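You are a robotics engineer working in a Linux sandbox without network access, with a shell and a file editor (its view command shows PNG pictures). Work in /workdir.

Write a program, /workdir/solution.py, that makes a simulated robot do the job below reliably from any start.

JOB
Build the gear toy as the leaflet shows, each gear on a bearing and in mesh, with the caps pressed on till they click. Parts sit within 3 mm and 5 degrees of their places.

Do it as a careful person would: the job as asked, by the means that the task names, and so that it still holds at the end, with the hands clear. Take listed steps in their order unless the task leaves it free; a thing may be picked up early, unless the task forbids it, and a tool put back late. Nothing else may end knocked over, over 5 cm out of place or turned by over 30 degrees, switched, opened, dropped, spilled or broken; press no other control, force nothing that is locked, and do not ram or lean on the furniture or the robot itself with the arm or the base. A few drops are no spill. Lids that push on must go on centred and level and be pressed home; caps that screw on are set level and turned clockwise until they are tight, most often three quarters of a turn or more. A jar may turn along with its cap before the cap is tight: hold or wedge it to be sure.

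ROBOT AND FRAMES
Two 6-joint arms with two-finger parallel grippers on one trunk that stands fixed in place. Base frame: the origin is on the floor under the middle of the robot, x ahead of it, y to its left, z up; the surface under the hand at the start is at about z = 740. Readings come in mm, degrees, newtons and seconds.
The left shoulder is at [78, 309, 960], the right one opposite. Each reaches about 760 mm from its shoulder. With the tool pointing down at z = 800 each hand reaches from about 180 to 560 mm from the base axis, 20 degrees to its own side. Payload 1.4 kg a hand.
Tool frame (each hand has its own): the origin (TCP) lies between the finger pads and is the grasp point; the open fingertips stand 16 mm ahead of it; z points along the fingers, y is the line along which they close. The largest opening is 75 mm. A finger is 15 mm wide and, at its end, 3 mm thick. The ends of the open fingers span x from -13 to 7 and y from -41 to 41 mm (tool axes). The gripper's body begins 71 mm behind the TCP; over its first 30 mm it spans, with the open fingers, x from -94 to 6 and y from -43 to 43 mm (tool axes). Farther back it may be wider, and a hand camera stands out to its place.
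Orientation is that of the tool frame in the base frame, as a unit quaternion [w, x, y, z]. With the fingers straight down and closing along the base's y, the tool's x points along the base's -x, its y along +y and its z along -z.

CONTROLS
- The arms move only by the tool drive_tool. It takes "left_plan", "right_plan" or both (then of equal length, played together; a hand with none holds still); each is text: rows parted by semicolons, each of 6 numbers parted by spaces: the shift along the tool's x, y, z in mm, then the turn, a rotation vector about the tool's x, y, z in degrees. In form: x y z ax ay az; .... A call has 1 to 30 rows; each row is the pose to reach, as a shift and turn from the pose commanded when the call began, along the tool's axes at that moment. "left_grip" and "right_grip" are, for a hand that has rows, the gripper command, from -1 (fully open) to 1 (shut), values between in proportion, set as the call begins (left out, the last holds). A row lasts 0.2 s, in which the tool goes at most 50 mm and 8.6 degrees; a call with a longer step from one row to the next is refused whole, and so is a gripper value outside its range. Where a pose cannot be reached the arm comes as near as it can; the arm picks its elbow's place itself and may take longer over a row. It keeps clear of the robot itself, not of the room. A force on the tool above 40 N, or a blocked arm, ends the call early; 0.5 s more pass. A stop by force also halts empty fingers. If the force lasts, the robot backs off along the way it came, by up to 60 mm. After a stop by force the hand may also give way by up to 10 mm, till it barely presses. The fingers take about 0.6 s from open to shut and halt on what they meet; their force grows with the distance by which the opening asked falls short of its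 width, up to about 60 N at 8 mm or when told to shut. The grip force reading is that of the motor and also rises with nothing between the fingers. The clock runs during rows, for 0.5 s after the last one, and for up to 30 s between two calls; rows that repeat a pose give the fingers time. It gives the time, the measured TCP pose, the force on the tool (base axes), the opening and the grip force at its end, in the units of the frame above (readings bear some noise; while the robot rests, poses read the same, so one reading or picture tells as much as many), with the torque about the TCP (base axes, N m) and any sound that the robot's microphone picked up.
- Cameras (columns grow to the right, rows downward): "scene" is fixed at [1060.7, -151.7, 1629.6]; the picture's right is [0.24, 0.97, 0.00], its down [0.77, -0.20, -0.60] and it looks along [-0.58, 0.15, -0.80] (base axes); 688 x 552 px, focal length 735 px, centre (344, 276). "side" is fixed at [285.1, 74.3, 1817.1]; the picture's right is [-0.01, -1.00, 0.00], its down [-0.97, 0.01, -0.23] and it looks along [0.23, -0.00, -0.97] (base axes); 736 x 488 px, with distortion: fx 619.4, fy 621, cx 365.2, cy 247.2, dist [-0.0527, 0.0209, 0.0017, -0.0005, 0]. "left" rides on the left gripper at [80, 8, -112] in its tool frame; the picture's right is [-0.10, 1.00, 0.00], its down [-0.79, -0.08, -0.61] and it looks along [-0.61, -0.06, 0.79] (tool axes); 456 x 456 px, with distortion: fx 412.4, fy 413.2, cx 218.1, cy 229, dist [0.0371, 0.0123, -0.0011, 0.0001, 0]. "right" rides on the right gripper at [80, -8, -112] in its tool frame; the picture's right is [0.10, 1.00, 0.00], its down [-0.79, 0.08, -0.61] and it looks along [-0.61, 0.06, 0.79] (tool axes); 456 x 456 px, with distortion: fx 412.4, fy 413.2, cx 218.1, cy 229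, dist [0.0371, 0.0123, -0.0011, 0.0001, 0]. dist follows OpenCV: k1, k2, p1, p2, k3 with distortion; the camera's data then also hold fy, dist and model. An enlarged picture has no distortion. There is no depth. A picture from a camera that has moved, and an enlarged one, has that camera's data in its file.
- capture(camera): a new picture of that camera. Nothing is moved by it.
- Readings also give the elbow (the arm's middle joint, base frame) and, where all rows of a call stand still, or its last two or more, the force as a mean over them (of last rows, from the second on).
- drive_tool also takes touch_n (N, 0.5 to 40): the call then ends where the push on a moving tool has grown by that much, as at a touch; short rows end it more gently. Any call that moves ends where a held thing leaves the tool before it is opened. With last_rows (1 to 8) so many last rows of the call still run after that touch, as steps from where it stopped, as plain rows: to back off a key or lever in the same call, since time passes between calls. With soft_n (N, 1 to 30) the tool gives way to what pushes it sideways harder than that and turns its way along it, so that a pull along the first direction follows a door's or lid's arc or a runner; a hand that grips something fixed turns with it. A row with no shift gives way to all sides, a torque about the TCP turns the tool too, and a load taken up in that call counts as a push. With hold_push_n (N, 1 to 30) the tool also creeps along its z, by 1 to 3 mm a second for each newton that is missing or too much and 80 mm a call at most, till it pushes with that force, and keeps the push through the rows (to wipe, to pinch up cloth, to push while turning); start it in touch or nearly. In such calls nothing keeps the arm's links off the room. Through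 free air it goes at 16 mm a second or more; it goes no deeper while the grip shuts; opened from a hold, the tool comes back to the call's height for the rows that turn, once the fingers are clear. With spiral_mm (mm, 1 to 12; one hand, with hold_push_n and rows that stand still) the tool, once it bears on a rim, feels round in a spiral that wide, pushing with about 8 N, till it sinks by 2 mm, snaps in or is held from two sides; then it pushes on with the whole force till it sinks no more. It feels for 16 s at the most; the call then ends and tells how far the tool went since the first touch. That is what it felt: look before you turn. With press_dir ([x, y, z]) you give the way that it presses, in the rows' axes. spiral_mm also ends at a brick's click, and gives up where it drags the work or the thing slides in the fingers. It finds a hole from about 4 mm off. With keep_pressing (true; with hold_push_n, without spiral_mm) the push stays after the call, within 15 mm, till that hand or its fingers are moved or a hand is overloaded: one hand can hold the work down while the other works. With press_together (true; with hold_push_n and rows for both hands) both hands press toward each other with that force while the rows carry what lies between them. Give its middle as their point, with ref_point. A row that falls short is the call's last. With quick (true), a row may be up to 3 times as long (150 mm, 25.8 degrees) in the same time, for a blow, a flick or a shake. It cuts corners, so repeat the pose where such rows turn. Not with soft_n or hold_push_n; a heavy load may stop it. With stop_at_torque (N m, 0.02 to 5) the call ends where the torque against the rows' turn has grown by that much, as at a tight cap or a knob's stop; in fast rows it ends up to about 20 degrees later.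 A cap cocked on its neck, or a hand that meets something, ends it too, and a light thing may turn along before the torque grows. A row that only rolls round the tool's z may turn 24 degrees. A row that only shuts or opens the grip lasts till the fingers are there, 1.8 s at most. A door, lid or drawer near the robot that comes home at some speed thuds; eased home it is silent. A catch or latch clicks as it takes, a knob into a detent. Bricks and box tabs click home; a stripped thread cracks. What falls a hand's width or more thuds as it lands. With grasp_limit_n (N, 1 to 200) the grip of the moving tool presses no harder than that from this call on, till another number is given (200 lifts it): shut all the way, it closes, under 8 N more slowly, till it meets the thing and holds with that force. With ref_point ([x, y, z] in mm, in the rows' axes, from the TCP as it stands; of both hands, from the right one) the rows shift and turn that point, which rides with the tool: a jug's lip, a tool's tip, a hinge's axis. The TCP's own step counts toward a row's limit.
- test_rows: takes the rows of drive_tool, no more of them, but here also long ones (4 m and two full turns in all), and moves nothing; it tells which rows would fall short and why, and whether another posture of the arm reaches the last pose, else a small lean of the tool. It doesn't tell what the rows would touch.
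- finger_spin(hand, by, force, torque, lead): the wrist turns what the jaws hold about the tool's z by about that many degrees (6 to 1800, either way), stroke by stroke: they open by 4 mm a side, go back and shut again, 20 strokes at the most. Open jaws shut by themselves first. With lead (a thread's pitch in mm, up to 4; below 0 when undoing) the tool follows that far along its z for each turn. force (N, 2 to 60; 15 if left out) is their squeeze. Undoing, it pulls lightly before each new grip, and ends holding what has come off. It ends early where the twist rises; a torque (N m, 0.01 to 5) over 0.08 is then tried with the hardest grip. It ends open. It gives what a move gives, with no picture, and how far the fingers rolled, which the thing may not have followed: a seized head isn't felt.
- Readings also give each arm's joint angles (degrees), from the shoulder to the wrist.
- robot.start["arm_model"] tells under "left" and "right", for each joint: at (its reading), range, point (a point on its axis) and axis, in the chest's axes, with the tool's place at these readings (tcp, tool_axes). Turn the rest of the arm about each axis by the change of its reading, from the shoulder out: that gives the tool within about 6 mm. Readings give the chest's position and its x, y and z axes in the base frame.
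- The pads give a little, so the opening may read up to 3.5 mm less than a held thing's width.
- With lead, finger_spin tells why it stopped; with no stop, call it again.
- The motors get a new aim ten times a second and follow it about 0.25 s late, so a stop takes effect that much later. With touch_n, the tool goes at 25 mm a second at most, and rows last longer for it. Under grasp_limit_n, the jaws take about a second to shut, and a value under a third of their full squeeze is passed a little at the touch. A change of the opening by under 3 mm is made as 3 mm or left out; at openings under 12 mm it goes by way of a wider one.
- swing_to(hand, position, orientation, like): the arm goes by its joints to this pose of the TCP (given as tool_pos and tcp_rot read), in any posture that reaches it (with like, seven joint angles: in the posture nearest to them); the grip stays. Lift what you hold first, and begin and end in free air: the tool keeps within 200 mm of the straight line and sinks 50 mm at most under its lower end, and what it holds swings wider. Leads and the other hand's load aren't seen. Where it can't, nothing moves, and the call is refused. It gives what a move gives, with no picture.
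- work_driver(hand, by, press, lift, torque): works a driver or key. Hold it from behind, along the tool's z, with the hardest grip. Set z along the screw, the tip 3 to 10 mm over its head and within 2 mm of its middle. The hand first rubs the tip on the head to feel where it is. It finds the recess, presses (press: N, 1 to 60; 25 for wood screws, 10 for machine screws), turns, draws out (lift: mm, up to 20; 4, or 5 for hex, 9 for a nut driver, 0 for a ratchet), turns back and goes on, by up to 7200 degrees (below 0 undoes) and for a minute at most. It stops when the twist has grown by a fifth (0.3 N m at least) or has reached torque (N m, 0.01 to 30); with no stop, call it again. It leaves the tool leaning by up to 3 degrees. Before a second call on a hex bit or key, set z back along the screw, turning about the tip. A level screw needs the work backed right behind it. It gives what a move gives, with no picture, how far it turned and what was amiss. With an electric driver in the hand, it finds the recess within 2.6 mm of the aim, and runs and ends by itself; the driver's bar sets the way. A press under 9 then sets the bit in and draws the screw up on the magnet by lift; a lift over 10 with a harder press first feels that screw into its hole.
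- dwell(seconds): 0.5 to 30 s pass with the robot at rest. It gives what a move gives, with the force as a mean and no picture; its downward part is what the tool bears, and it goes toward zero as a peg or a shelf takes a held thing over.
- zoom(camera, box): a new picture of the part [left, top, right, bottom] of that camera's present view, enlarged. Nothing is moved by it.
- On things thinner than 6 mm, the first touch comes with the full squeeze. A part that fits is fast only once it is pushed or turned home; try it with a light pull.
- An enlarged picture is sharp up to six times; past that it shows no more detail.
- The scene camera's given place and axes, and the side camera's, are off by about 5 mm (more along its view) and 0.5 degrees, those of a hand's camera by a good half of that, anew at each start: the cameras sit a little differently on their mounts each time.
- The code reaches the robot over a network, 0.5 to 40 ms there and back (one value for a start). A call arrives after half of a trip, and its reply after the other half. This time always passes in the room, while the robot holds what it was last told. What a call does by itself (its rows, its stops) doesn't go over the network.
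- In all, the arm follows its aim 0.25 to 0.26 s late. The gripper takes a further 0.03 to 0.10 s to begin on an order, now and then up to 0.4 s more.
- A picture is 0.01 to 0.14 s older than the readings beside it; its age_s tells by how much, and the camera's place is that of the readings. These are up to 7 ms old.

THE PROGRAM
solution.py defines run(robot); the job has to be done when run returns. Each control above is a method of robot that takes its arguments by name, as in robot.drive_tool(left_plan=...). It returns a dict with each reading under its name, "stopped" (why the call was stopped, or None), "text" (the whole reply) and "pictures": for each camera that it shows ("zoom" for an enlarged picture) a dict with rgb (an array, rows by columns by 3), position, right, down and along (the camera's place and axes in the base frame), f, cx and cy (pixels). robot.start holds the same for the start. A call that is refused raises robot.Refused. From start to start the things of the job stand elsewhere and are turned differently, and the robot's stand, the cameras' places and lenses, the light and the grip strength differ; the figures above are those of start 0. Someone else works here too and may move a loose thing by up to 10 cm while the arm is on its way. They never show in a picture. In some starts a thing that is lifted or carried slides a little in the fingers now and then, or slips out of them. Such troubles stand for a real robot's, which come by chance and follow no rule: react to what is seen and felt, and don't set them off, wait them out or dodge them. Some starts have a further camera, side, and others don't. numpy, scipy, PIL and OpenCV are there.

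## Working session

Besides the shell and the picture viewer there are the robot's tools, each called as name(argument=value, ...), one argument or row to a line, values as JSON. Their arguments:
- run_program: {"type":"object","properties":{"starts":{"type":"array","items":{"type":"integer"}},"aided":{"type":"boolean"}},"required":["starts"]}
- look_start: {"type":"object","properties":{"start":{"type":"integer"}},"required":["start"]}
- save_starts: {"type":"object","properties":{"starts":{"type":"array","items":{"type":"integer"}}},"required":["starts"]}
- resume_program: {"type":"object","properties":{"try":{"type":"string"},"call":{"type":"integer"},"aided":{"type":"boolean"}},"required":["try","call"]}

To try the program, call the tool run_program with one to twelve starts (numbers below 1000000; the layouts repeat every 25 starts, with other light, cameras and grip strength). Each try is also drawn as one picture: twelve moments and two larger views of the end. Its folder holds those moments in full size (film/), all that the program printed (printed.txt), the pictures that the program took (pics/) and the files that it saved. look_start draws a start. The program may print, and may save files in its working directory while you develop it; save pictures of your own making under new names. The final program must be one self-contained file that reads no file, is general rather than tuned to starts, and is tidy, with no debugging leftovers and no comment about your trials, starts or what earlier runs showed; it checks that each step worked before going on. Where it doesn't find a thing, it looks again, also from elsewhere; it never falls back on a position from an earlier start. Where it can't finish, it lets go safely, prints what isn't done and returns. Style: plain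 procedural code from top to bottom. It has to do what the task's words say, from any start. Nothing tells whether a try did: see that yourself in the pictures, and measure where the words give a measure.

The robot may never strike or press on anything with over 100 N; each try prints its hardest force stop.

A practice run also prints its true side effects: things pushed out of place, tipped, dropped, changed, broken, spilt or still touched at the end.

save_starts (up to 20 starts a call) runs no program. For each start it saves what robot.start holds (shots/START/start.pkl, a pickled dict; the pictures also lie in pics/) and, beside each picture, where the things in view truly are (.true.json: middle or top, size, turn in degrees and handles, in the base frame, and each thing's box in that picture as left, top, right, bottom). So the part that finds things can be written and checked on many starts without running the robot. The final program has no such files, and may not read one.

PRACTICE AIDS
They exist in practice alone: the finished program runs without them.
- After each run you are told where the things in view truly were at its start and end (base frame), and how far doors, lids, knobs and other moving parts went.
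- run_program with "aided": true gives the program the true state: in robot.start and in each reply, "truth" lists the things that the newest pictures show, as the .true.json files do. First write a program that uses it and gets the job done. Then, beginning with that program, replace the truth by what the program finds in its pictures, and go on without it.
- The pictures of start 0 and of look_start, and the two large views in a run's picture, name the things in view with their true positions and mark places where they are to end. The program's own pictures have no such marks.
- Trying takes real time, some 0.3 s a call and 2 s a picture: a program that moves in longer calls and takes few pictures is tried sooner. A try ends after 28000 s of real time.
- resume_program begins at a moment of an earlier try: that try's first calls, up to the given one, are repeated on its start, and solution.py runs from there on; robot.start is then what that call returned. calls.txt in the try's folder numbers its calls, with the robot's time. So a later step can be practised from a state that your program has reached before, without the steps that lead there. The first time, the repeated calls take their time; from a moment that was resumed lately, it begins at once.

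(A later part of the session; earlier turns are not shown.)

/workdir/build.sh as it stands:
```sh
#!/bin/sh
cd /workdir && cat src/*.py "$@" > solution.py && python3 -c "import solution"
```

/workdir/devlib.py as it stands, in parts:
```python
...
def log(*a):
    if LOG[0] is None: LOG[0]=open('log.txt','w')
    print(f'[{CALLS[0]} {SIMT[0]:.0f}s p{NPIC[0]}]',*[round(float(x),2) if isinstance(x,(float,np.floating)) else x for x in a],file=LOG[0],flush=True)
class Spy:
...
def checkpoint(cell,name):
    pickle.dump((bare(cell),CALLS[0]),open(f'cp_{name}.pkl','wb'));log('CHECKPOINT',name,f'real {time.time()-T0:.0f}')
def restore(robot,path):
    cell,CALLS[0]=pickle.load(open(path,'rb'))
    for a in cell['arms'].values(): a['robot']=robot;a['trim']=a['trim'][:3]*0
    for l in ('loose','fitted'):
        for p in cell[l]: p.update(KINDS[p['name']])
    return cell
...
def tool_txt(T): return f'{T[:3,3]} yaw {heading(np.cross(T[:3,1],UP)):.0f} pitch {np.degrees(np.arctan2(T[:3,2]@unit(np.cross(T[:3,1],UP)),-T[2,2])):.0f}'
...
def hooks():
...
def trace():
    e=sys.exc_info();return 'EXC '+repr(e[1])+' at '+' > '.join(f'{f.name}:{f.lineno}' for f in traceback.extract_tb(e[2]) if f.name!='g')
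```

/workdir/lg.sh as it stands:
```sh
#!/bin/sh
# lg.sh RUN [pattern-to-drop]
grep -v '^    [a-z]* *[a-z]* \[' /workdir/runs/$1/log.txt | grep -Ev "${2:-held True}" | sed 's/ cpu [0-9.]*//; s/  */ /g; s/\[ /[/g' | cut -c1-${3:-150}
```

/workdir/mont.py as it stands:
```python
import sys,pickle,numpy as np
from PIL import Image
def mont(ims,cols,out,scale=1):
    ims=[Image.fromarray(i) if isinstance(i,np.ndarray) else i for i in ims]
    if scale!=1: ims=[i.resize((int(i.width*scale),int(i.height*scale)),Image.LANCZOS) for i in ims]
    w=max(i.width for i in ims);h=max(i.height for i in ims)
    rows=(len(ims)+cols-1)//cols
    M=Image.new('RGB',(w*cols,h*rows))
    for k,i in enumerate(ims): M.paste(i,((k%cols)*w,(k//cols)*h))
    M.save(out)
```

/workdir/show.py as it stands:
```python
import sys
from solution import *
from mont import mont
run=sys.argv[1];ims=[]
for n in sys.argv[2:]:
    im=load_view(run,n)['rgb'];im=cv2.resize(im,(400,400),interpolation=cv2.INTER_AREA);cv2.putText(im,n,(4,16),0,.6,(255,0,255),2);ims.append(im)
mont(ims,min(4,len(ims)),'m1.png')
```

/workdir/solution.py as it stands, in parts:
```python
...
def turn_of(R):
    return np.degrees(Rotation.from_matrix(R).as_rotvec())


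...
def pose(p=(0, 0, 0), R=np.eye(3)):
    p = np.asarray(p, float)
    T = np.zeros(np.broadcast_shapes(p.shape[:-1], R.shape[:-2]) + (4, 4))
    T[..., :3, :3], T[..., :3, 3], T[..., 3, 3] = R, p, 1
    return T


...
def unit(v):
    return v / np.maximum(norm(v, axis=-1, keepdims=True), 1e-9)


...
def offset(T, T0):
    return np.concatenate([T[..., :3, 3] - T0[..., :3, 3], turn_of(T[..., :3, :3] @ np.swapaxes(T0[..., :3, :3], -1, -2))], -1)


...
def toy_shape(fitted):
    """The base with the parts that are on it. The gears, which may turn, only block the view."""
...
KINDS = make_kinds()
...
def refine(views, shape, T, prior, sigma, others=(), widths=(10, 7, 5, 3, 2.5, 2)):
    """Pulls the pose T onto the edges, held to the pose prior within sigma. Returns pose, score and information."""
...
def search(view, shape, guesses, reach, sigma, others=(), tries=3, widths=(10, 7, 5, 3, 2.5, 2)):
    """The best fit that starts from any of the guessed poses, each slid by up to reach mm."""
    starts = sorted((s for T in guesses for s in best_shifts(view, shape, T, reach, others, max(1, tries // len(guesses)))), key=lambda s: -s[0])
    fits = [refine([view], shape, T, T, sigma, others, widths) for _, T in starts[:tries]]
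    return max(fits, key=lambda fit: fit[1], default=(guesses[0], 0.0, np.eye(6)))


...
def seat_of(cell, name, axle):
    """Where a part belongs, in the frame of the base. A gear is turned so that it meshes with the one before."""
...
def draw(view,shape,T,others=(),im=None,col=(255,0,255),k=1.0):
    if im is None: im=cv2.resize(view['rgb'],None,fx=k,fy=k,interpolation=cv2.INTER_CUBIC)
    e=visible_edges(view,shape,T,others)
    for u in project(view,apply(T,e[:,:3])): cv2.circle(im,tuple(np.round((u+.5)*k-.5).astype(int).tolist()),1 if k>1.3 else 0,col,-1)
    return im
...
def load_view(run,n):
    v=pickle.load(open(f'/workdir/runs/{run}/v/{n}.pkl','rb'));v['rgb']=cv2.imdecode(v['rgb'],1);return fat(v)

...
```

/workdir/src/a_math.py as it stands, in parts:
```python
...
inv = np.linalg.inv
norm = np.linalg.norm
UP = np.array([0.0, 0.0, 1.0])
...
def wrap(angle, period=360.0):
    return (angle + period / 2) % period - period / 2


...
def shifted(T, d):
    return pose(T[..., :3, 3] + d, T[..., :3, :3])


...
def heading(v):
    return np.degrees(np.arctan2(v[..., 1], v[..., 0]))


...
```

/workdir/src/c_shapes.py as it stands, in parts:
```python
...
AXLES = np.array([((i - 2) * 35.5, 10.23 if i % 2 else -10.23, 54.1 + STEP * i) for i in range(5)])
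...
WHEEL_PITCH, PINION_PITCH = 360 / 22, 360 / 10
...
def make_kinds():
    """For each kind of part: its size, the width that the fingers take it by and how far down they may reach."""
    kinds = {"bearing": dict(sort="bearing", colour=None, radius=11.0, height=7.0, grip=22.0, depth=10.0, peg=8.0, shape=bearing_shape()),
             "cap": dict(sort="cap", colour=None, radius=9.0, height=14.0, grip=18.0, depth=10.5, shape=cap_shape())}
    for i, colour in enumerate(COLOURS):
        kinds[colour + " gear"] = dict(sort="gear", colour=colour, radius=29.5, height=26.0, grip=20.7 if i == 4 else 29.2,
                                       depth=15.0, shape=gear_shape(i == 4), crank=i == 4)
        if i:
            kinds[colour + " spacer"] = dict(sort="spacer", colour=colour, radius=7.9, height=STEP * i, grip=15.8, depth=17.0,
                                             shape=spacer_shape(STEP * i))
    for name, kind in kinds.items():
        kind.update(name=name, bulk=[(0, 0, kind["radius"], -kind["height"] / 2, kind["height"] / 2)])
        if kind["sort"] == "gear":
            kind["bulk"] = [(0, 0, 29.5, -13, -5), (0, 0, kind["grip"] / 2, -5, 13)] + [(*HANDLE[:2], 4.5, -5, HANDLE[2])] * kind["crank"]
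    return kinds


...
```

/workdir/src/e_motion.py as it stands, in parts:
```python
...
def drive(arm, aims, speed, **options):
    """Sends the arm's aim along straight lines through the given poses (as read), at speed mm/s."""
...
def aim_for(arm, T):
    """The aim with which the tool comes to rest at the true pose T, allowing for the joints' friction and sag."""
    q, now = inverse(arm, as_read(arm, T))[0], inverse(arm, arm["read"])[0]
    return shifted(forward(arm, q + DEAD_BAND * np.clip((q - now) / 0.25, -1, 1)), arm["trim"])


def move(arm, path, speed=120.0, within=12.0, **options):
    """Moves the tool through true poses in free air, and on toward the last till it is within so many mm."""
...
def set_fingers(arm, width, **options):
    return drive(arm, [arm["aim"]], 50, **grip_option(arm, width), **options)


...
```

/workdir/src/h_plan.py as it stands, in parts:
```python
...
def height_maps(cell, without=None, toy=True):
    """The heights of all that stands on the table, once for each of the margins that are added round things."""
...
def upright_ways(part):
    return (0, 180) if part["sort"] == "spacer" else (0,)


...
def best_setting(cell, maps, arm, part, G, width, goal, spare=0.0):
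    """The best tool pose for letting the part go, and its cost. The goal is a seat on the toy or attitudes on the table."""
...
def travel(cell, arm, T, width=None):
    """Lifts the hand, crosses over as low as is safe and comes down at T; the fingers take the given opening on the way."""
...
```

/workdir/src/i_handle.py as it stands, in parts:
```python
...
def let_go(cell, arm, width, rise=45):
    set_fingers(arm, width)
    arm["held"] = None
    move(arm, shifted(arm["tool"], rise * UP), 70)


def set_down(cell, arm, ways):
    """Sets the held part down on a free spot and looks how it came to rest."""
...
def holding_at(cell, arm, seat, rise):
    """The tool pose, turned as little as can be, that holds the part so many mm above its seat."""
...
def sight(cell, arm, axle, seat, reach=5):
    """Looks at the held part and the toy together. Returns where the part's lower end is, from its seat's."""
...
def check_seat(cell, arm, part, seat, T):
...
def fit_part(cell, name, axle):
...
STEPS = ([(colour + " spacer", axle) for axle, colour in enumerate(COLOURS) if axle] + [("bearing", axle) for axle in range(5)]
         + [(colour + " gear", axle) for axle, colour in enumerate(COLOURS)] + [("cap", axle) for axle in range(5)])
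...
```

View /workdir/start0/pics/000_side.png

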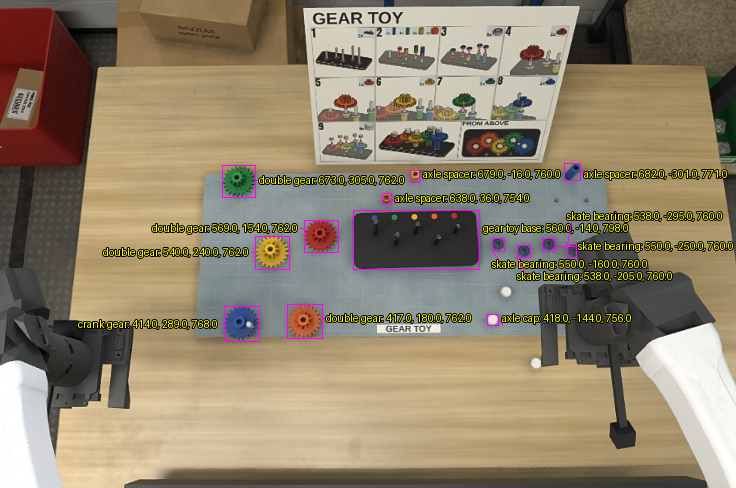

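```bash
cd /workdir; cat > exp6.py <<'EOF'
def thread(cell, arm, axle, seat):
    part = arm["held"]
    T, cost = best_setting(cell, height_maps(cell), arm, part, part["G"], part["width"], seat)
    if cost == np.inf:
        return set_down(cell, arm, upright_ways(part))
    log('SET',tool_txt(T))
    lift = (inv(cell["base"]) @ T @ part["G"])[2, 3] - seat[2, 3]
    to_tip = AXLES[axle, 2] - (seat[2, 3] - part["height"] / 2)
    travel(cell, arm, shifted(T, (to_tip + 22 - lift) * UP), )
    set_fingers(arm, 0, grasp_limit_n=200)
    log('grip',LAST[0][arm['hand']+'_finger_force'],arm['width'])
    sight(cell, arm, axle, seat, 12)
    for attempt in range(4):
        for gap in (9, 3):
            move(arm, holding_at(cell, arm, seat, to_tip + gap), 40, within=2.0)
            miss = sight(cell, arm, axle, seat)
        if norm(miss[:2]) < 1.2: break
    f0=arm['force'].copy();log('free',f0,'lift',lift)
    drive(arm, [aim_for(arm, holding_at(cell, arm, seat, max(to_tip - 4, lift)))], 20)
    for k in range(14):
        miss = sight(cell, arm, axle, seat)
        log(' F',arm['force'],'G',part['G'][:3,3],'base',cell['base'][:3,3],'w',arm['width'])
        if arm['force'][2]>30: break
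        drive(arm, [shifted(arm['aim'],-6*UP)], 20)
    drive(arm, [arm['read']], 20)
    let_go(cell, arm, part["width"] + 9, 24)
    check_seat(cell, arm, part, seat, T)
def run(robot):
    robot=Spy(robot);hooks()
    try:
        cell=restore(robot,'/workdir/runs/018_start0/cp_3.pkl')
        for k,(name,axle) in list(enumerate(STEPS))[len(cell['fitted']):6]:
            fit_part(cell,name,axle);checkpoint(cell,str(k))
    except Exception: log(trace())
EOF
./build.sh devlib.py exp6.py
```

```text
(no output)
```

resume_program(
  try="018_start0",
  call=298,
)

```text
start 0: the program ran to its end; ended at 352 s after 123 calls; force stops 0; side effects: none; picture: runs/021_start0/film.png
truly, at the start (base frame, mm): gear toy base middle [560.0, -14.0, 798.0], turned 91.0 degrees; skate bearing middle [550.0, -160.0, 760.0], turned -90.0 degrees; double gear middle [569.0, 154.0, 762.0], turned 170.0 degrees; axle spacer middle [638.0, 36.0, 754.0], turned -97.0 degrees; skate bearing middle [538.0, -205.0, 760.0], turned -90.0 degrees; double gear middle [417.0, 180.0, 762.0], turned -9.0 degrees; axle spacer middle [679.0, -16.0, 760.0], turned -139.0 degrees; skate bearing middle [550.0, -250.0, 760.0], turned -90.0 degrees; double gear middle [540.0, 240.0, 762.0], turned -16.0 degrees; axle spacer middle [499.0, -339.0, 765.0], turned -53.0 degrees; skate bearing middle [538.0, -295.0, 760.0], turned -90.0 degrees; double gear middle [673.0, 305.0, 762.0], turned -134.0 degrees; axle spacer middle [682.0, -301.0, 771.0], turned 97.0 degrees; skate bearing middle [550.0, -340.0, 760.0], turned -90.0 degrees; crank gear middle [414.0, 289.0, 768.0], turned -106.0 degrees; axle cap middle [418.0, -144.0, 756.0], turned 6.0 degrees
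truly, at the end (base frame, mm): gear toy base middle [452.0, -11.0, 798.0], turned 71.0 degrees; skate bearing middle [439.0, -82.0, 774.0], turned -78.0 degrees; double gear middle [569.0, 154.0, 762.0], turned 170.0 degrees; axle spacer middle [431.0, -42.0, 772.0], turned -101.0 degrees; skate bearing middle [431.0, -41.0, 781.0], turned -79.0 degrees; double gear middle [417.0, 180.0, 762.0], turned -9.0 degrees; axle spacer middle [461.0, -15.0, 778.0], turned -86.0 degrees; skate bearing middle [550.0, -250.0, 760.0], turned -90.0 degrees; double gear middle [540.0, 240.0, 762.0], turned -16.0 degrees; axle spacer middle [453.0, 26.0, 783.0], turned 26.0 degrees; skate bearing middle [538.0, -295.0, 760.0], turned -90.0 degrees; double gear middle [673.0, 305.0, 762.0], turned -134.0 degrees; axle spacer middle [484.0, 53.0, 789.0], turned -157.0 degrees; skate bearing middle [550.0, -340.0, 760.0], turned -90.0 degrees; crank gear middle [414.0, 289.0, 768.0], turned -106.0 degrees; axle cap middle [418.0, -144.0, 756.0], turned 6.0 degrees
```

```bash
cd /workdir; ./lg.sh 021_start0
```

```text
[298 0s p0] PLAN bearing [548.5 -154.3 759. ] lean 1 m 0.83 right [546.1 -155.3 769.7] yaw 23 pitch 15 goal seat
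[303 288s p1] look 0.85 [548.2 -155.1 754.6] from plan [-0.3 -0.8 -4.4]
[309 294s p3] picked True bearing [548.2 -155.1 758.9] lean 0 m 0.83 w 20.7 G [-0.3 -0. 9.7]
[309 294s p3] SET [432.2 -78.8 784.9] yaw 34 pitch 16
[312 298s p3] grip 58.0 20.4
[314 298s p5] sight [-0.8 0.2 63.6] tilt [-0.1 0.9] lag [1.6 0.9 0.6]
[317 299s p7] sight [1.4 0.1 45.5] tilt [0.5 0.2] lag [0.2 0.5 -2.9]
[320 300s p9] sight [-0. 1.9 40.3] tilt [-0.4 0.2] lag [0.8 -0.2 -2.2]
[323 301s p11] sight [0.9 -1.1 47.9] tilt [0.5 -0.6] lag [-1.2 -0.7 -1.5]
[326 302s p13] sight [-0.5 -0.1 39.8] tilt [-0.4 0.3] lag [0.5 -0.5 -0.1]
[326 302s p13] free [2.3 1.2 -0.6] lift 5.95
[329 303s p15] sight [1.1 -1.4 33.6] tilt [-0.2 0.3] lag [1. 0.6 -0.3]
[329 303s p15] F [-1.1 0.1 0.2] G [-0.1 -0.1 9.4] base [443.9 -8.3 748.3] w 20.4
[332 304s p17] sight [1.8 -1.6 31.7] tilt [-0.4 0.5] lag [0.4 0.9 -3.9]
[332 304s p17] F [-0.5 -1. 6.2] G [-0.2 -0.1 9.4] base [444.1 -9.3 747.8] w 20.4
[335 306s p19] sight [1.5 -1.7 30.3] tilt [-0.5 0.5] lag [1.3 0.4 -7.4]
[335 306s p19] F [0. -1.4 12.4] G [-0.2 -0.1 9.5] base [442.9 -8.5 746.7] w 20.4
[338 307s p21] sight [1.5 -1.5 26.1] tilt [-0.7 0.6] lag [1.1 1.3 -8.5]
[338 307s p21] F [-2.6 -1.8 15.7] G [-0.2 -0.1 9.5] base [443.5 -9.5 746. ] w 20.4
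[341 308s p23] sight [1.8 -1.8 19.7] tilt [-0.2 -0.1] lag [0.9 1.3 -7.8]
[341 308s p23] F [-5. -1.8 15.9] G [-0.3 -0.1 9.7] base [443.6 -9.7 745.8] w 20.4
[344 309s p25] sight [2.1 -2.2 14.7] tilt [-0.3 0.1] lag [0.8 1.1 -8.7]
[344 309s p25] F [-2.6 -1.5 15.4] G [-0.5 -0. 9.8] base [443.3 -9.6 745.6] w 20.4
[347 310s p27] sight [2.1 -1.9 7.7] tilt [-0.3 -0.2] lag [1. 0.9 -7.6]
[347 310s p27] F [-3.8 -1.1 16. ] G [-0.5 -0. 9.9] base [443.2 -9.5 745.5] w 20.4
[350 311s p29] sight [2.2 -2. 2.6] tilt [-0.5 0. ] lag [1. 1. -8.2]
[350 311s p29] F [-1.2 0.2 18.3] G [-0.6 -0.1 10. ] base [443.2 -9.7 745.2] w 20.7
[353 312s p31] sight [2.1 -2. 2.7] tilt [-0.6 0.1] lag [1.3 1.3 -12.9]
[353 312s p31] F [-4.3 -2.7 28.4] G [-0.6 0. 10. ] base [442.8 -9.9 743.8] w 20.7
[356 313s p33] sight [2.3 -2.2 2.1] tilt [-0.6 0.2] lag [2.6 2.3 -14.3]
[356 313s p33] F [-5.7 -2.2 30.5] G [-0.7 -0. 10.1] base [441. -11.3 739.2] w 20.7
[361 317s p35] SEAT (array([0.2, 0.1, 12. ]), 0.15689585372874157)
[361 317s p35] CHECKPOINT 4 real 88
[361 317s p35] PLAN bearing [537.2 -199.3 759. ] lean 1 m 0.83 right [532.4 -200.6 769.8] yaw 15 pitch 30 goal seat
[365 322s p36] look 0.81 [534.6 -199.2 756. ] from plan [-2.6 0.2 -3. ]
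[374 329s p38] picked True bearing [534.6 -199.2 758.9] lean 0 m 0.83 w 20.7 G [3.5 -0. 12.2]
[374 329s p38] SET [418.2 -42.7 783.9] yaw 27 pitch 29
[377 334s p38] grip 57.1 20.1
[379 334s p40] sight [-5.9 3.5 54.2] tilt [0.8 -0.7] lag [-0.5 -0.1 1.1]
[382 335s p42] sight [-1.2 -0.3 44.8] tilt [0. -0.] lag [1.3 0.5 -1.2]
[386 336s p44] sight [-0. -0.3 40.6] tilt [-0. 0.2] lag [1.6 0.8 -0.9]
[386 336s p44] free [-2.1 -1.3 -0.2] lift 0.0
[389 338s p46] sight [0.2 -0.4 33.9] tilt [-0.1 0.1] lag [-0.4 0.8 -3.1]
[389 338s p46] F [0. -0.7 4.2] G [3.6 -0. 12.1] base [445.5 -7.1 747.7] w 20.1
[392 339s p48] sight [0.6 -0.8 31.8] tilt [-0.3 0.4] lag [-1.1 1. -6.2]
[392 339s p48] F [-3.5 -1.7 12.4] G [3.6 -0.1 12.2] base [445.4 -7.6 746.9] w 20.1
[395 340s p50] sight [0.7 -1. 28.4] tilt [-0.4 0.9] lag [-0.6 0.6 -8.5]
[395 340s p50] F [-6.1 -5.1 16.7] G [3.6 -0. 12.2] base [444.3 -7.4 746.4] w 20.1
[398 341s p52] sight [0.3 -0.4 22.7] tilt [0. 0.] lag [-0.9 0.8 -7.5]
[398 341s p52] F [-7. -4.2 17.1] G [3.5 -0. 12.2] base [445.6 -7.4 745.4] w 20.1
[401 342s p54] sight [0.4 -0.5 17.9] tilt [0.1 0. ] lag [-1.1 1.1 -8.6]
[401 342s p54] F [-4.8 -3.9 17.6] G [3.6 -0. 12.1] base [445.5 -8. 745.5] w 20.1
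[404 343s p56] sight [0.3 -0.5 11.8] tilt [-0. 0.2] lag [-1.2 0.9 -8.4]
[404 343s p56] F [-4.5 -2.9 17. ] G [3.6 -0. 12.2] base [445.6 -7.7 745.4] w 20.1
[407 344s p58] sight [0.5 -0.8 5.3] tilt [-0. 0.3] lag [-1.2 1. -8.2]
[407 344s p58] F [-5.6 -2.9 17.1] G [3.5 -0. 12.2] base [445.1 -8. 745.7] w 20.1
[410 346s p60] sight [1. -1.2 -0.8] tilt [-0. 0.1] lag [-1.2 0.6 -8.5]
[410 346s p60] F [-4.3 -4.4 18.3] G [3.3 0. 12.5] base [444.8 -8.1 745.9] w 20.1
[413 347s p62] sight [0.8 -0.5 -0.5] tilt [0. 0.2] lag [-0.8 1.1 -12.3]
[413 347s p62] F [-10. -5.9 29.9] G [3.3 -0. 12.5] base [445. -8.6 743.5] w 20.1
[416 348s p64] sight [0.7 -1.3 -1. ] tilt [0.1 0.2] lag [-0.1 2.5 -12.9]
[416 348s p64] F [-12.1 -7.5 34.6] G [3.1 -0. 11.8] base [443.1 -10.1 739. ] w 20.1
[421 352s p66] SEAT (array([3.1, -2.7, 9.3]), 0.9085722237156142)
[421 352s p66] CHECKPOINT 5 real 161
```

```bash
cd /workdir; python3 show.py 021_start0 12 13 28 29 34 35 65 66; python3 - <<'EOF'
import json
for t in json.load(open('/workdir/shots/0/pics/000_side.true.json')) if False else []: print(t)
EOF
ls shots/0 shots/0/pics | head -30
```

```text
shots/0:
pics
start.pkl

shots/0/pics:
000_left.json
000_left.png
000_left.true.json
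000_right.json
000_right.png
000_right.true.json
000_scene.json
000_scene.png
000_scene.true.json
000_side.json
000_side.png
000_side.true.json
```

View /workdir/m1.png

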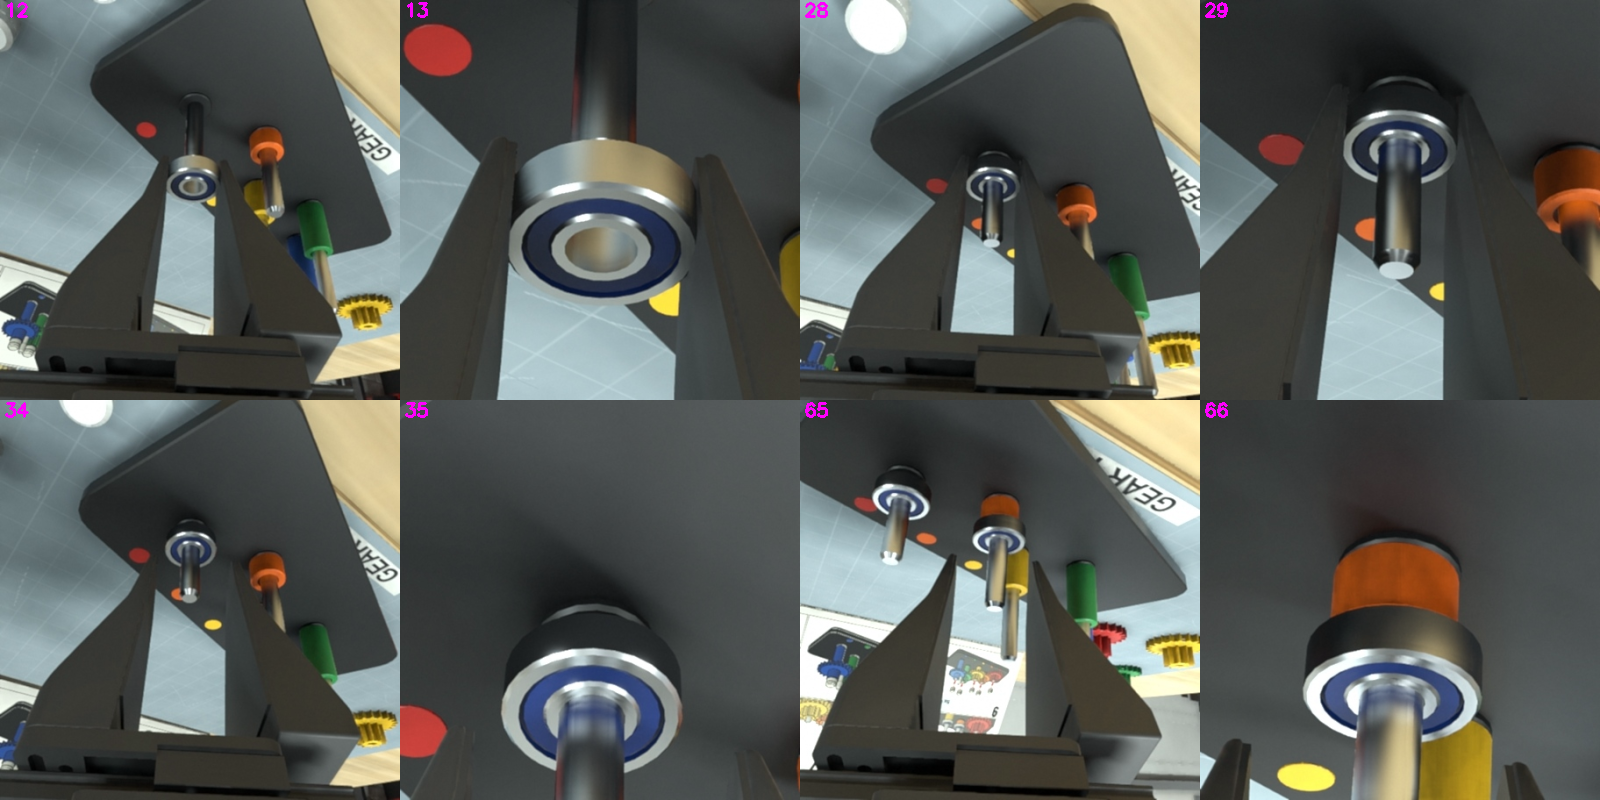

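```bash
cd /workdir; cat shots/0/pics/000_side.true.json | head -c 900; echo; cat > t24.py <<'EOF'
from solution import *
from mont import mont
cell=restore(None,'/workdir/runs/018_start0/cp_3.pkl')
run='021_start0'
K=KINDS['bearing'];ims=[]
for n,axle,z in((20,0,26),(24,0,14),(28,0,3),(34,0,4),(51,1,22),(55,1,11),(59,1,0),(65,1,0)):
    vs=[load_view(run,n),load_view(run,n+1)]
    seat=seat_of(cell,'bearing',axle)
    B=pose((444,-9,747),cell['base'][:3,:3]);T=B@shifted(seat,z*UP)
    oth=[(dict(solids=K['bulk']),T,1.5)]
    sh=toy_shape(cell['fitted'])
    B=search(vs[0],sh,[B],8,(4,4,3,1,1,2),oth,2)[0]
    B1,s1,i1=refine(vs[:1],sh,B,B,(10,10,10,3,3,3),oth,(7,5,3,2.5,2))
    B,s,info=refine(vs,sh,B,B,(10,10,10,3,3,3),oth,(7,5,3,2.5,2))
    T=B@shifted(seat,z*UP)
    T,sc,_=search(vs[1],K['shape'],[T],6,(5,5,5,3,3,3),[(sh,B,0)])
    T,sc,_=refine(vs[1:],K['shape'],T,T,(15,15,15,3,3,3),[(sh,B,0)],(3,2.5,2,2,2))
    d=(inv(B)@T)[:3,3]-seat[:3,3];r=unit(inv(B)[:3,:3]@(T[:3,3]-vs[0]['T'][:3,3]));k=(d[:2]@r[:2])/(r[:2]@r[:2])
    print(n,'base',B[:3,3],turn_of(B[:3,:3]@cell['base'][:3,:3].T),round(s,2),'wide-only',offset(B1,B),'sd',np.sqrt(np.diag(inv(info)))[:3]*10,'| d',d,round(sc,2),'along',round(k,2),'rest',d-k*r,'dist',round(norm(T[:3,3]-vs[0]['T'][:3,3])))
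    if n in(28,59):
        for v in vs:
            im=draw(v,sh,B,oth,k=1.7);ims.append(draw(v,K['shape'],T,[(sh,B,0)],im=im,col=(0,255,0),k=1.7))
mont(ims,2,'m1.png')
EOF
python3 t24.py
```

```text
{"time_s": 0.0, "things": [{"name": "gear toy base", "centre": [560.0, -14.0, 798.0], "size": [216.0, 96.0, 98.0], "yaw": 91.0, "tilt": 0, "foot_top_z": [749.0, 847.0], "box": [353, 210, 479, 269]}, {"name": "skate bearing", "centre": [550.0, -160.0, 760.0], "size": [22.0, 22.0, 7.0], "yaw": -90.0, "tilt": 0, "foot_top_z": [757.0, 764.0], "box": [492, 238, 504, 251]}, {"name": "double gear", "centre": [569.0, 154.0, 762.0], "size": [59.0, 59.0, 26.0], "yaw": 170.0, "tilt": 0, "foot_top_z": [749.0, 775.0], "box": [304, 220, 338, 252]}, {"name": "axle spacer", "centre": [638.0, 36.0, 754.0], "size": [16.0, 16.0, 11.0], "yaw": -97.0, "tilt": 0, "foot_top_z": [749.0, 760.0], "box": [382, 193, 391, 204]}, {"name": "skate bearing", "centre": [538.0, -205.0, 760.0], "size": [22.0, 22.0, 7.0], "yaw": -90.0, "tilt": 0, "foot_top_z": [757.0, 764.0], "box": [517, 245, 530, 257]}, {"name": "double g
20 base [443.5  -9.5 745.8] [-0.2  1.3  0. ] 0.74 wide-only [-0.3 -0.5  0.3  0.   0.3 -0. ] sd [0.7 0.7 0.8] | d [ 1.9 -1.3 26.6] 0.81 along 3.02 rest [-0.  -0.  28.5] dist 146
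24 base [443.3  -9.6 745.6] [-0.1  0.8  0.1] 0.71 wide-only [-0.  -0.1  0.1  0.   0.3 -0.1] sd [0.6 0.6 0.6] | d [ 2.4 -1.6 15.1] 0.81 along 3.83 rest [-0.  -0.  17.5] dist 146
28 base [443.2  -9.7 745.2] [-0.1  0.8  0.1] 0.74 wide-only [ 0.   0.  -0.1  0.  -0.  -0. ] sd [0.6 0.7 0.7] | d [ 2.6 -1.8  2.5] 0.74 along 4.17 rest [-0.1 -0.1  5.2] dist 146
34 base [444.8  -9.1 748.6] [-0.   0.5  0. ] 0.81 wide-only [ 0.  -0.  -0.   0.   0.1 -0. ] sd [0.7 0.9 1. ] | d [ 2.3 -1.5  2.3] 0.86 along 3.93 rest [0.  0.1 5.1] dist 162
51 base [445.5  -7.6 745.5] [-0.   0.9  0. ] 0.67 wide-only [-0.1  0.3 -0.1  0.1  0.1  0.3] sd [1.2 0.9 0.7] | d [ 0.8 -0.5 23.1] 0.79 along 1.03 rest [ 0.1  0.1 23.6] dist 146
55 base [445.6  -7.7 745.4] [0.1 0.9 0.3] 0.67 wide-only [-0.1 -0.   0.  -0.  -0.  -0. ] sd [1.  0.8 0.6] | d [ 0.5 -0.2 12.2] 0.69 along 0.49 rest [ 0.1  0.1 12.4] dist 146
59 base [444.9  -8.1 745.9] [-0.  1.  0.] 0.64 wide-only [ 0.1  0.1 -0.1  0.  -0.2  0. ] sd [1.1 0.8 0.7] | d [ 1.1 -0.8 -0.2] 0.71 along 1.48 rest [0.1 0.1 0.4] dist 146
65 base [446.8  -7.9 749. ] [ 0.1  0.8 -0.1] 0.7 wide-only [ 0.3  0.1 -0.3  0.1 -0.3  0.1] sd [1.5 0.9 1.1] | d [ 0.8 -0.9 -0.6] 0.9 along 1.41 rest [-0.1 -0.1  0.1] dist 156
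```

View /workdir/m1.png

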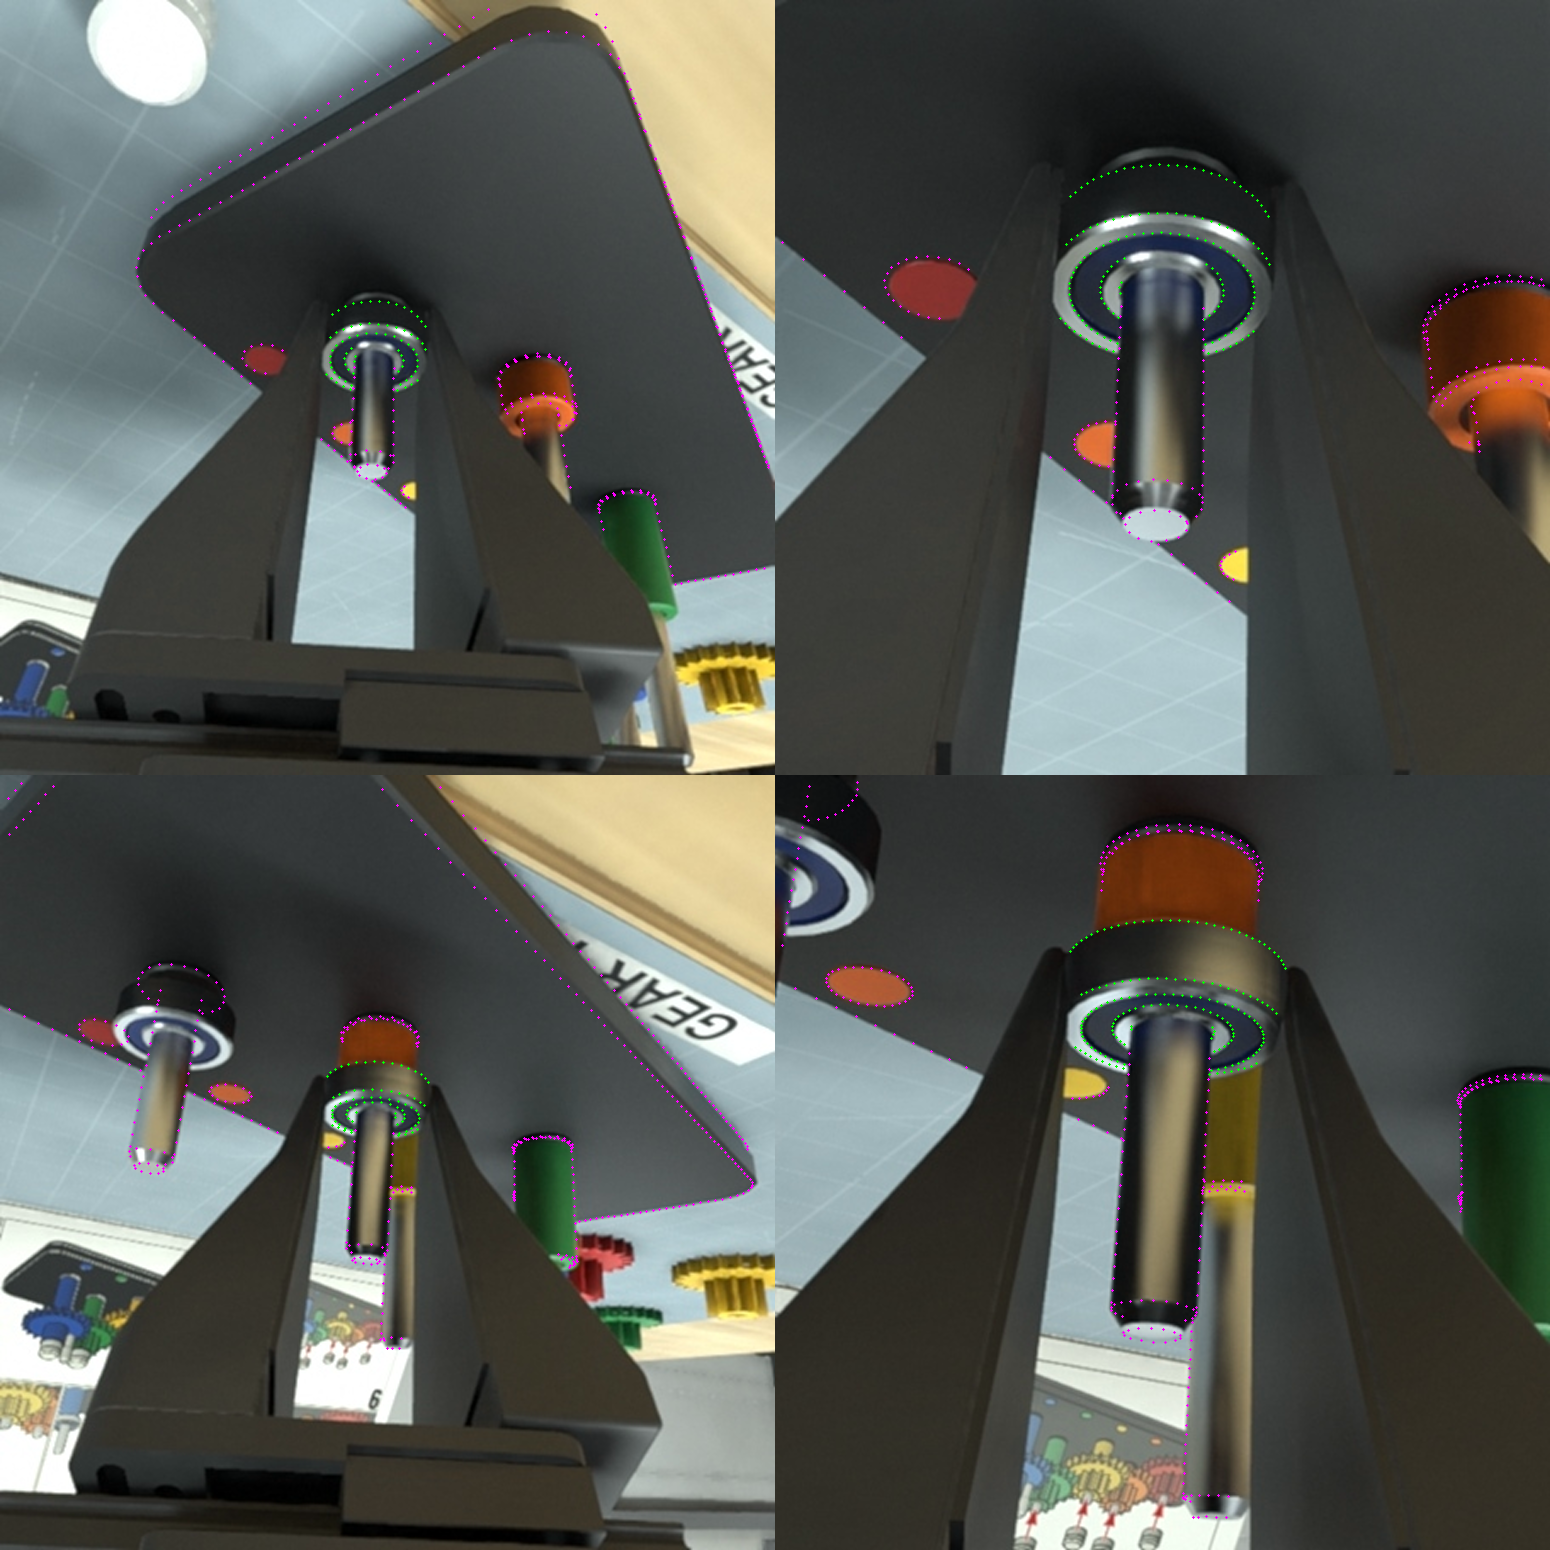

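```bash
cd /workdir; python3 - <<'EOF'
s=open('src/c_shapes.py').read()
s=s.replace('grip=22.0, depth=10.0, peg=8.0','grip=22.0, depth=7.5, peg=8.0')
open('src/c_shapes.py','w').write(s)
EOF
cat > exp6.py <<'EOF'
def on_axle(cell, arm, miss):
    d = (inv(cell["base"]) @ np.r_[(arm["tool"] @ arm["held"]["G"] - arm["tool"] @ arm["mount"])[:3, 3], 0])[:3]
    return miss[2] - d[2] * (miss[:2] @ d[:2]) / (d[:2] @ d[:2])
def thread(cell, arm, axle, seat):
    part = arm["held"]
    T, cost = best_setting(cell, height_maps(cell), arm, part, part["G"], part["width"], seat)
    if cost == np.inf:
        return set_down(cell, arm, upright_ways(part))
    log('SET',tool_txt(T))
    lift = (inv(cell["base"]) @ T @ part["G"])[2, 3] - seat[2, 3]
    to_tip = AXLES[axle, 2] - (seat[2, 3] - part["height"] / 2)
    travel(cell, arm, shifted(T, (to_tip + 22 - lift) * UP), )
    set_fingers(arm, 0, grasp_limit_n=200)
    log('grip',LAST[0][arm['hand']+'_finger_force'],arm['width'])
    sight(cell, arm, axle, seat, 12)
    for attempt in range(4):
        for gap in (9, 3):
            move(arm, holding_at(cell, arm, seat, to_tip + gap), 40, within=2.0)
            miss = sight(cell, arm, axle, seat)
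        if norm(miss[:2]) < 1.2: break
    f0=arm['force'].copy();log('free',f0,'lift',lift);base=cell['base']
    drive(arm, [aim_for(arm, holding_at(cell, arm, seat, to_tip - 4))], 20)
    for k in range(16):
        miss = sight(cell, arm, axle, seat)
        log(' F',arm['force'],'rise',on_axle(cell,arm,miss),'G',part['G'][:3,3],'base',cell['base'][:3,3],'w',arm['width'],'spin',wrap(heading((inv(seat)@inv(cell['base'])@arm['tool']@part['G'])[:3,0]),WHEEL_PITCH))
        if arm['force'][2]>(24 if part['sort']!='cap' else 30): break
        drive(arm, [shifted(arm['aim'],-(6 if part['sort']!='cap' else 3)*UP)], 20)
    drive(arm, [shifted(arm['aim'],(arm['read']-arm['aim'])[2,3]*UP)], 20)
    log(' relaxed',arm['force'])
    cell['base']=base
    let_go(cell, arm, part["width"] + 9, 24)
    check_seat(cell, arm, part, seat, T)
def run(robot):
    robot=Spy(robot);hooks()
    try:
        cell=restore(robot,'/workdir/runs/018_start0/cp_3.pkl')
        for k,(name,axle) in list(enumerate(STEPS))[len(cell['fitted']):11]:
            fit_part(cell,name,axle);checkpoint(cell,str(k))
    except Exception: log(trace())
EOF
./build.sh devlib.py exp6.py
```

```text
(no output)
```

resume_program(
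  try="018_start0",
  call=298,
)

```text
start 0: the program ran to its end; ended at 310 s after 52 calls; force stops 0; side effects: gears bearing0 is still touched; picture: runs/022_start0/film.png
truly, at the start (base frame, mm): gear toy base middle [560.0, -14.0, 798.0], turned 91.0 degrees; skate bearing middle [550.0, -160.0, 760.0], turned -90.0 degrees; double gear middle [569.0, 154.0, 762.0], turned 170.0 degrees; axle spacer middle [638.0, 36.0, 754.0], turned -97.0 degrees; skate bearing middle [538.0, -205.0, 760.0], turned -90.0 degrees; double gear middle [417.0, 180.0, 762.0], turned -9.0 degrees; axle spacer middle [679.0, -16.0, 760.0], turned -139.0 degrees; skate bearing middle [550.0, -250.0, 760.0], turned -90.0 degrees; double gear middle [540.0, 240.0, 762.0], turned -16.0 degrees; axle spacer middle [499.0, -339.0, 765.0], turned -53.0 degrees; skate bearing middle [538.0, -295.0, 760.0], turned -90.0 degrees; double gear middle [673.0, 305.0, 762.0], turned -134.0 degrees; axle spacer middle [682.0, -301.0, 771.0], turned 97.0 degrees; skate bearing middle [550.0, -340.0, 760.0], turned -90.0 degrees; crank gear middle [414.0, 289.0, 768.0], turned -106.0 degrees; axle cap middle [418.0, -144.0, 756.0], turned 6.0 degrees
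truly, at the end (base frame, mm): gear toy base middle [451.0, -12.0, 798.0], turned 71.0 degrees; skate bearing middle [437.0, -83.0, 803.0], turned -73.0 degrees; double gear middle [569.0, 154.0, 762.0], turned 170.0 degrees; axle spacer middle [430.0, -42.0, 772.0], turned -101.0 degrees; skate bearing middle [538.0, -205.0, 760.0], turned -90.0 degrees; double gear middle [417.0, 180.0, 762.0], turned -9.0 degrees; axle spacer middle [461.0, -15.0, 778.0], turned -86.0 degrees; skate bearing middle [550.0, -250.0, 760.0], turned -90.0 degrees; double gear middle [540.0, 240.0, 762.0], turned -16.0 degrees; axle spacer middle [453.0, 25.0, 783.0], turned 26.0 degrees; skate bearing middle [538.0, -295.0, 760.0], turned -90.0 degrees; double gear middle [673.0, 305.0, 762.0], turned -134.0 degrees; axle spacer middle [483.0, 53.0, 789.0], turned -157.0 degrees; skate bearing middle [550.0, -340.0, 760.0], turned -90.0 degrees; crank gear middle [414.0, 289.0, 768.0], turned -106.0 degrees; axle cap middle [418.0, -144.0, 756.0], turned 6.0 degrees
```

```bash
cd /workdir; ./lg.sh 022_start0 NOTHING 200 | tail -22; ls runs/022_start0/v | wc -l; python3 show.py 022_start0 12 13 14 15 16 17 18 19
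```

```text
[326 302s p13] sight [-0.7 1. 38.9] tilt [-0.6 0.6] lag [1.2 0.2 0.5]
[329 303s p15] held True [2.5 -0.1 13.1] [-15.7 0.1 -55.1]
[329 303s p15] sight [0.9 -0.2 47.2] tilt [0.5 -0.7] lag [-0.6 -0.2 -1.1]
[332 304s p17] held True [2.5 -0.1 13.1] [-15.7 0.1 -55.1]
[332 304s p17] sight [-0.9 0.8 38.4] tilt [-0.3 0.4] lag [1. 0.1 1.1]
[335 305s p19] held True [2.5 -0.1 13.1] [-15.7 0.1 -55.1]
[335 305s p19] sight [-0.3 -0.2 47.4] tilt [0.3 -0.3] lag [0.1 -0.1 0.2]
[338 306s p21] held True [2.5 -0.1 13.1] [-15.7 0.1 -55.1]
[338 306s p21] sight [-0.4 0.3 39.3] tilt [-0. 0.1] lag [0. 0.9 -1.4]
[338 306s p21] free [-1.3 -0.6 1. ] lift 1.69
[341 307s p23] held True [2.5 -0.1 13.1] [-15.5 0. -55.2]
[341 307s p23] sight [-1. 0.8 33.6] tilt [-0.2 0.2] lag [0.8 0.1 -2.9]
[341 307s p23] F [0.8 -0.2 5.5] rise 32.51 G [2.5 -0.1 13.1] base [444.1 -8.8 747.9] w 20.4 spin 5.33
[344 308s p25] held True [2.5 -0.1 13.1] [-15.4 0. -55.2]
[344 308s p25] sight [-1.1 0.3 33.7] tilt [-0.3 0.2] lag [0.6 0.5 -7.4]
[344 308s p25] F [-5.4 -3.1 13.7] rise 32.74 G [2.5 -0.1 13.1] base [443.7 -9.1 746.1] w 20.4 spin 5.26
[347 309s p27] held True [2.5 -0.1 13.1] [-14.8 -0.1 -55.4]
[347 309s p27] sight [-1.1 0.2 33.4] tilt [-0.8 0.5] lag [0.8 0.8 -12.2]
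[347 309s p27] F [-5.5 -3.6 23.6] rise 32.52 G [2.5 -0.1 13.1] base [443.3 -9.5 745.2] w 20.4 spin 5.33
[350 310s p29] held False [2.5 -0.1 13.1] [-14.8 -0.1 -55.4]
[350 310s p29] held False [2.5 -0.1 13.1] [-14.8 -0.1 -55.4]
[350 310s p29] EXC Trouble('the bearing is not seen in the hand') at run:1550 > fit_part:1375 > thread:1536 > sight:1302
29
```

```bash
cd /workdir; python3 show.py 022_start0 21 23 25 27 29 22 26 28
```

```text
(no output)
```

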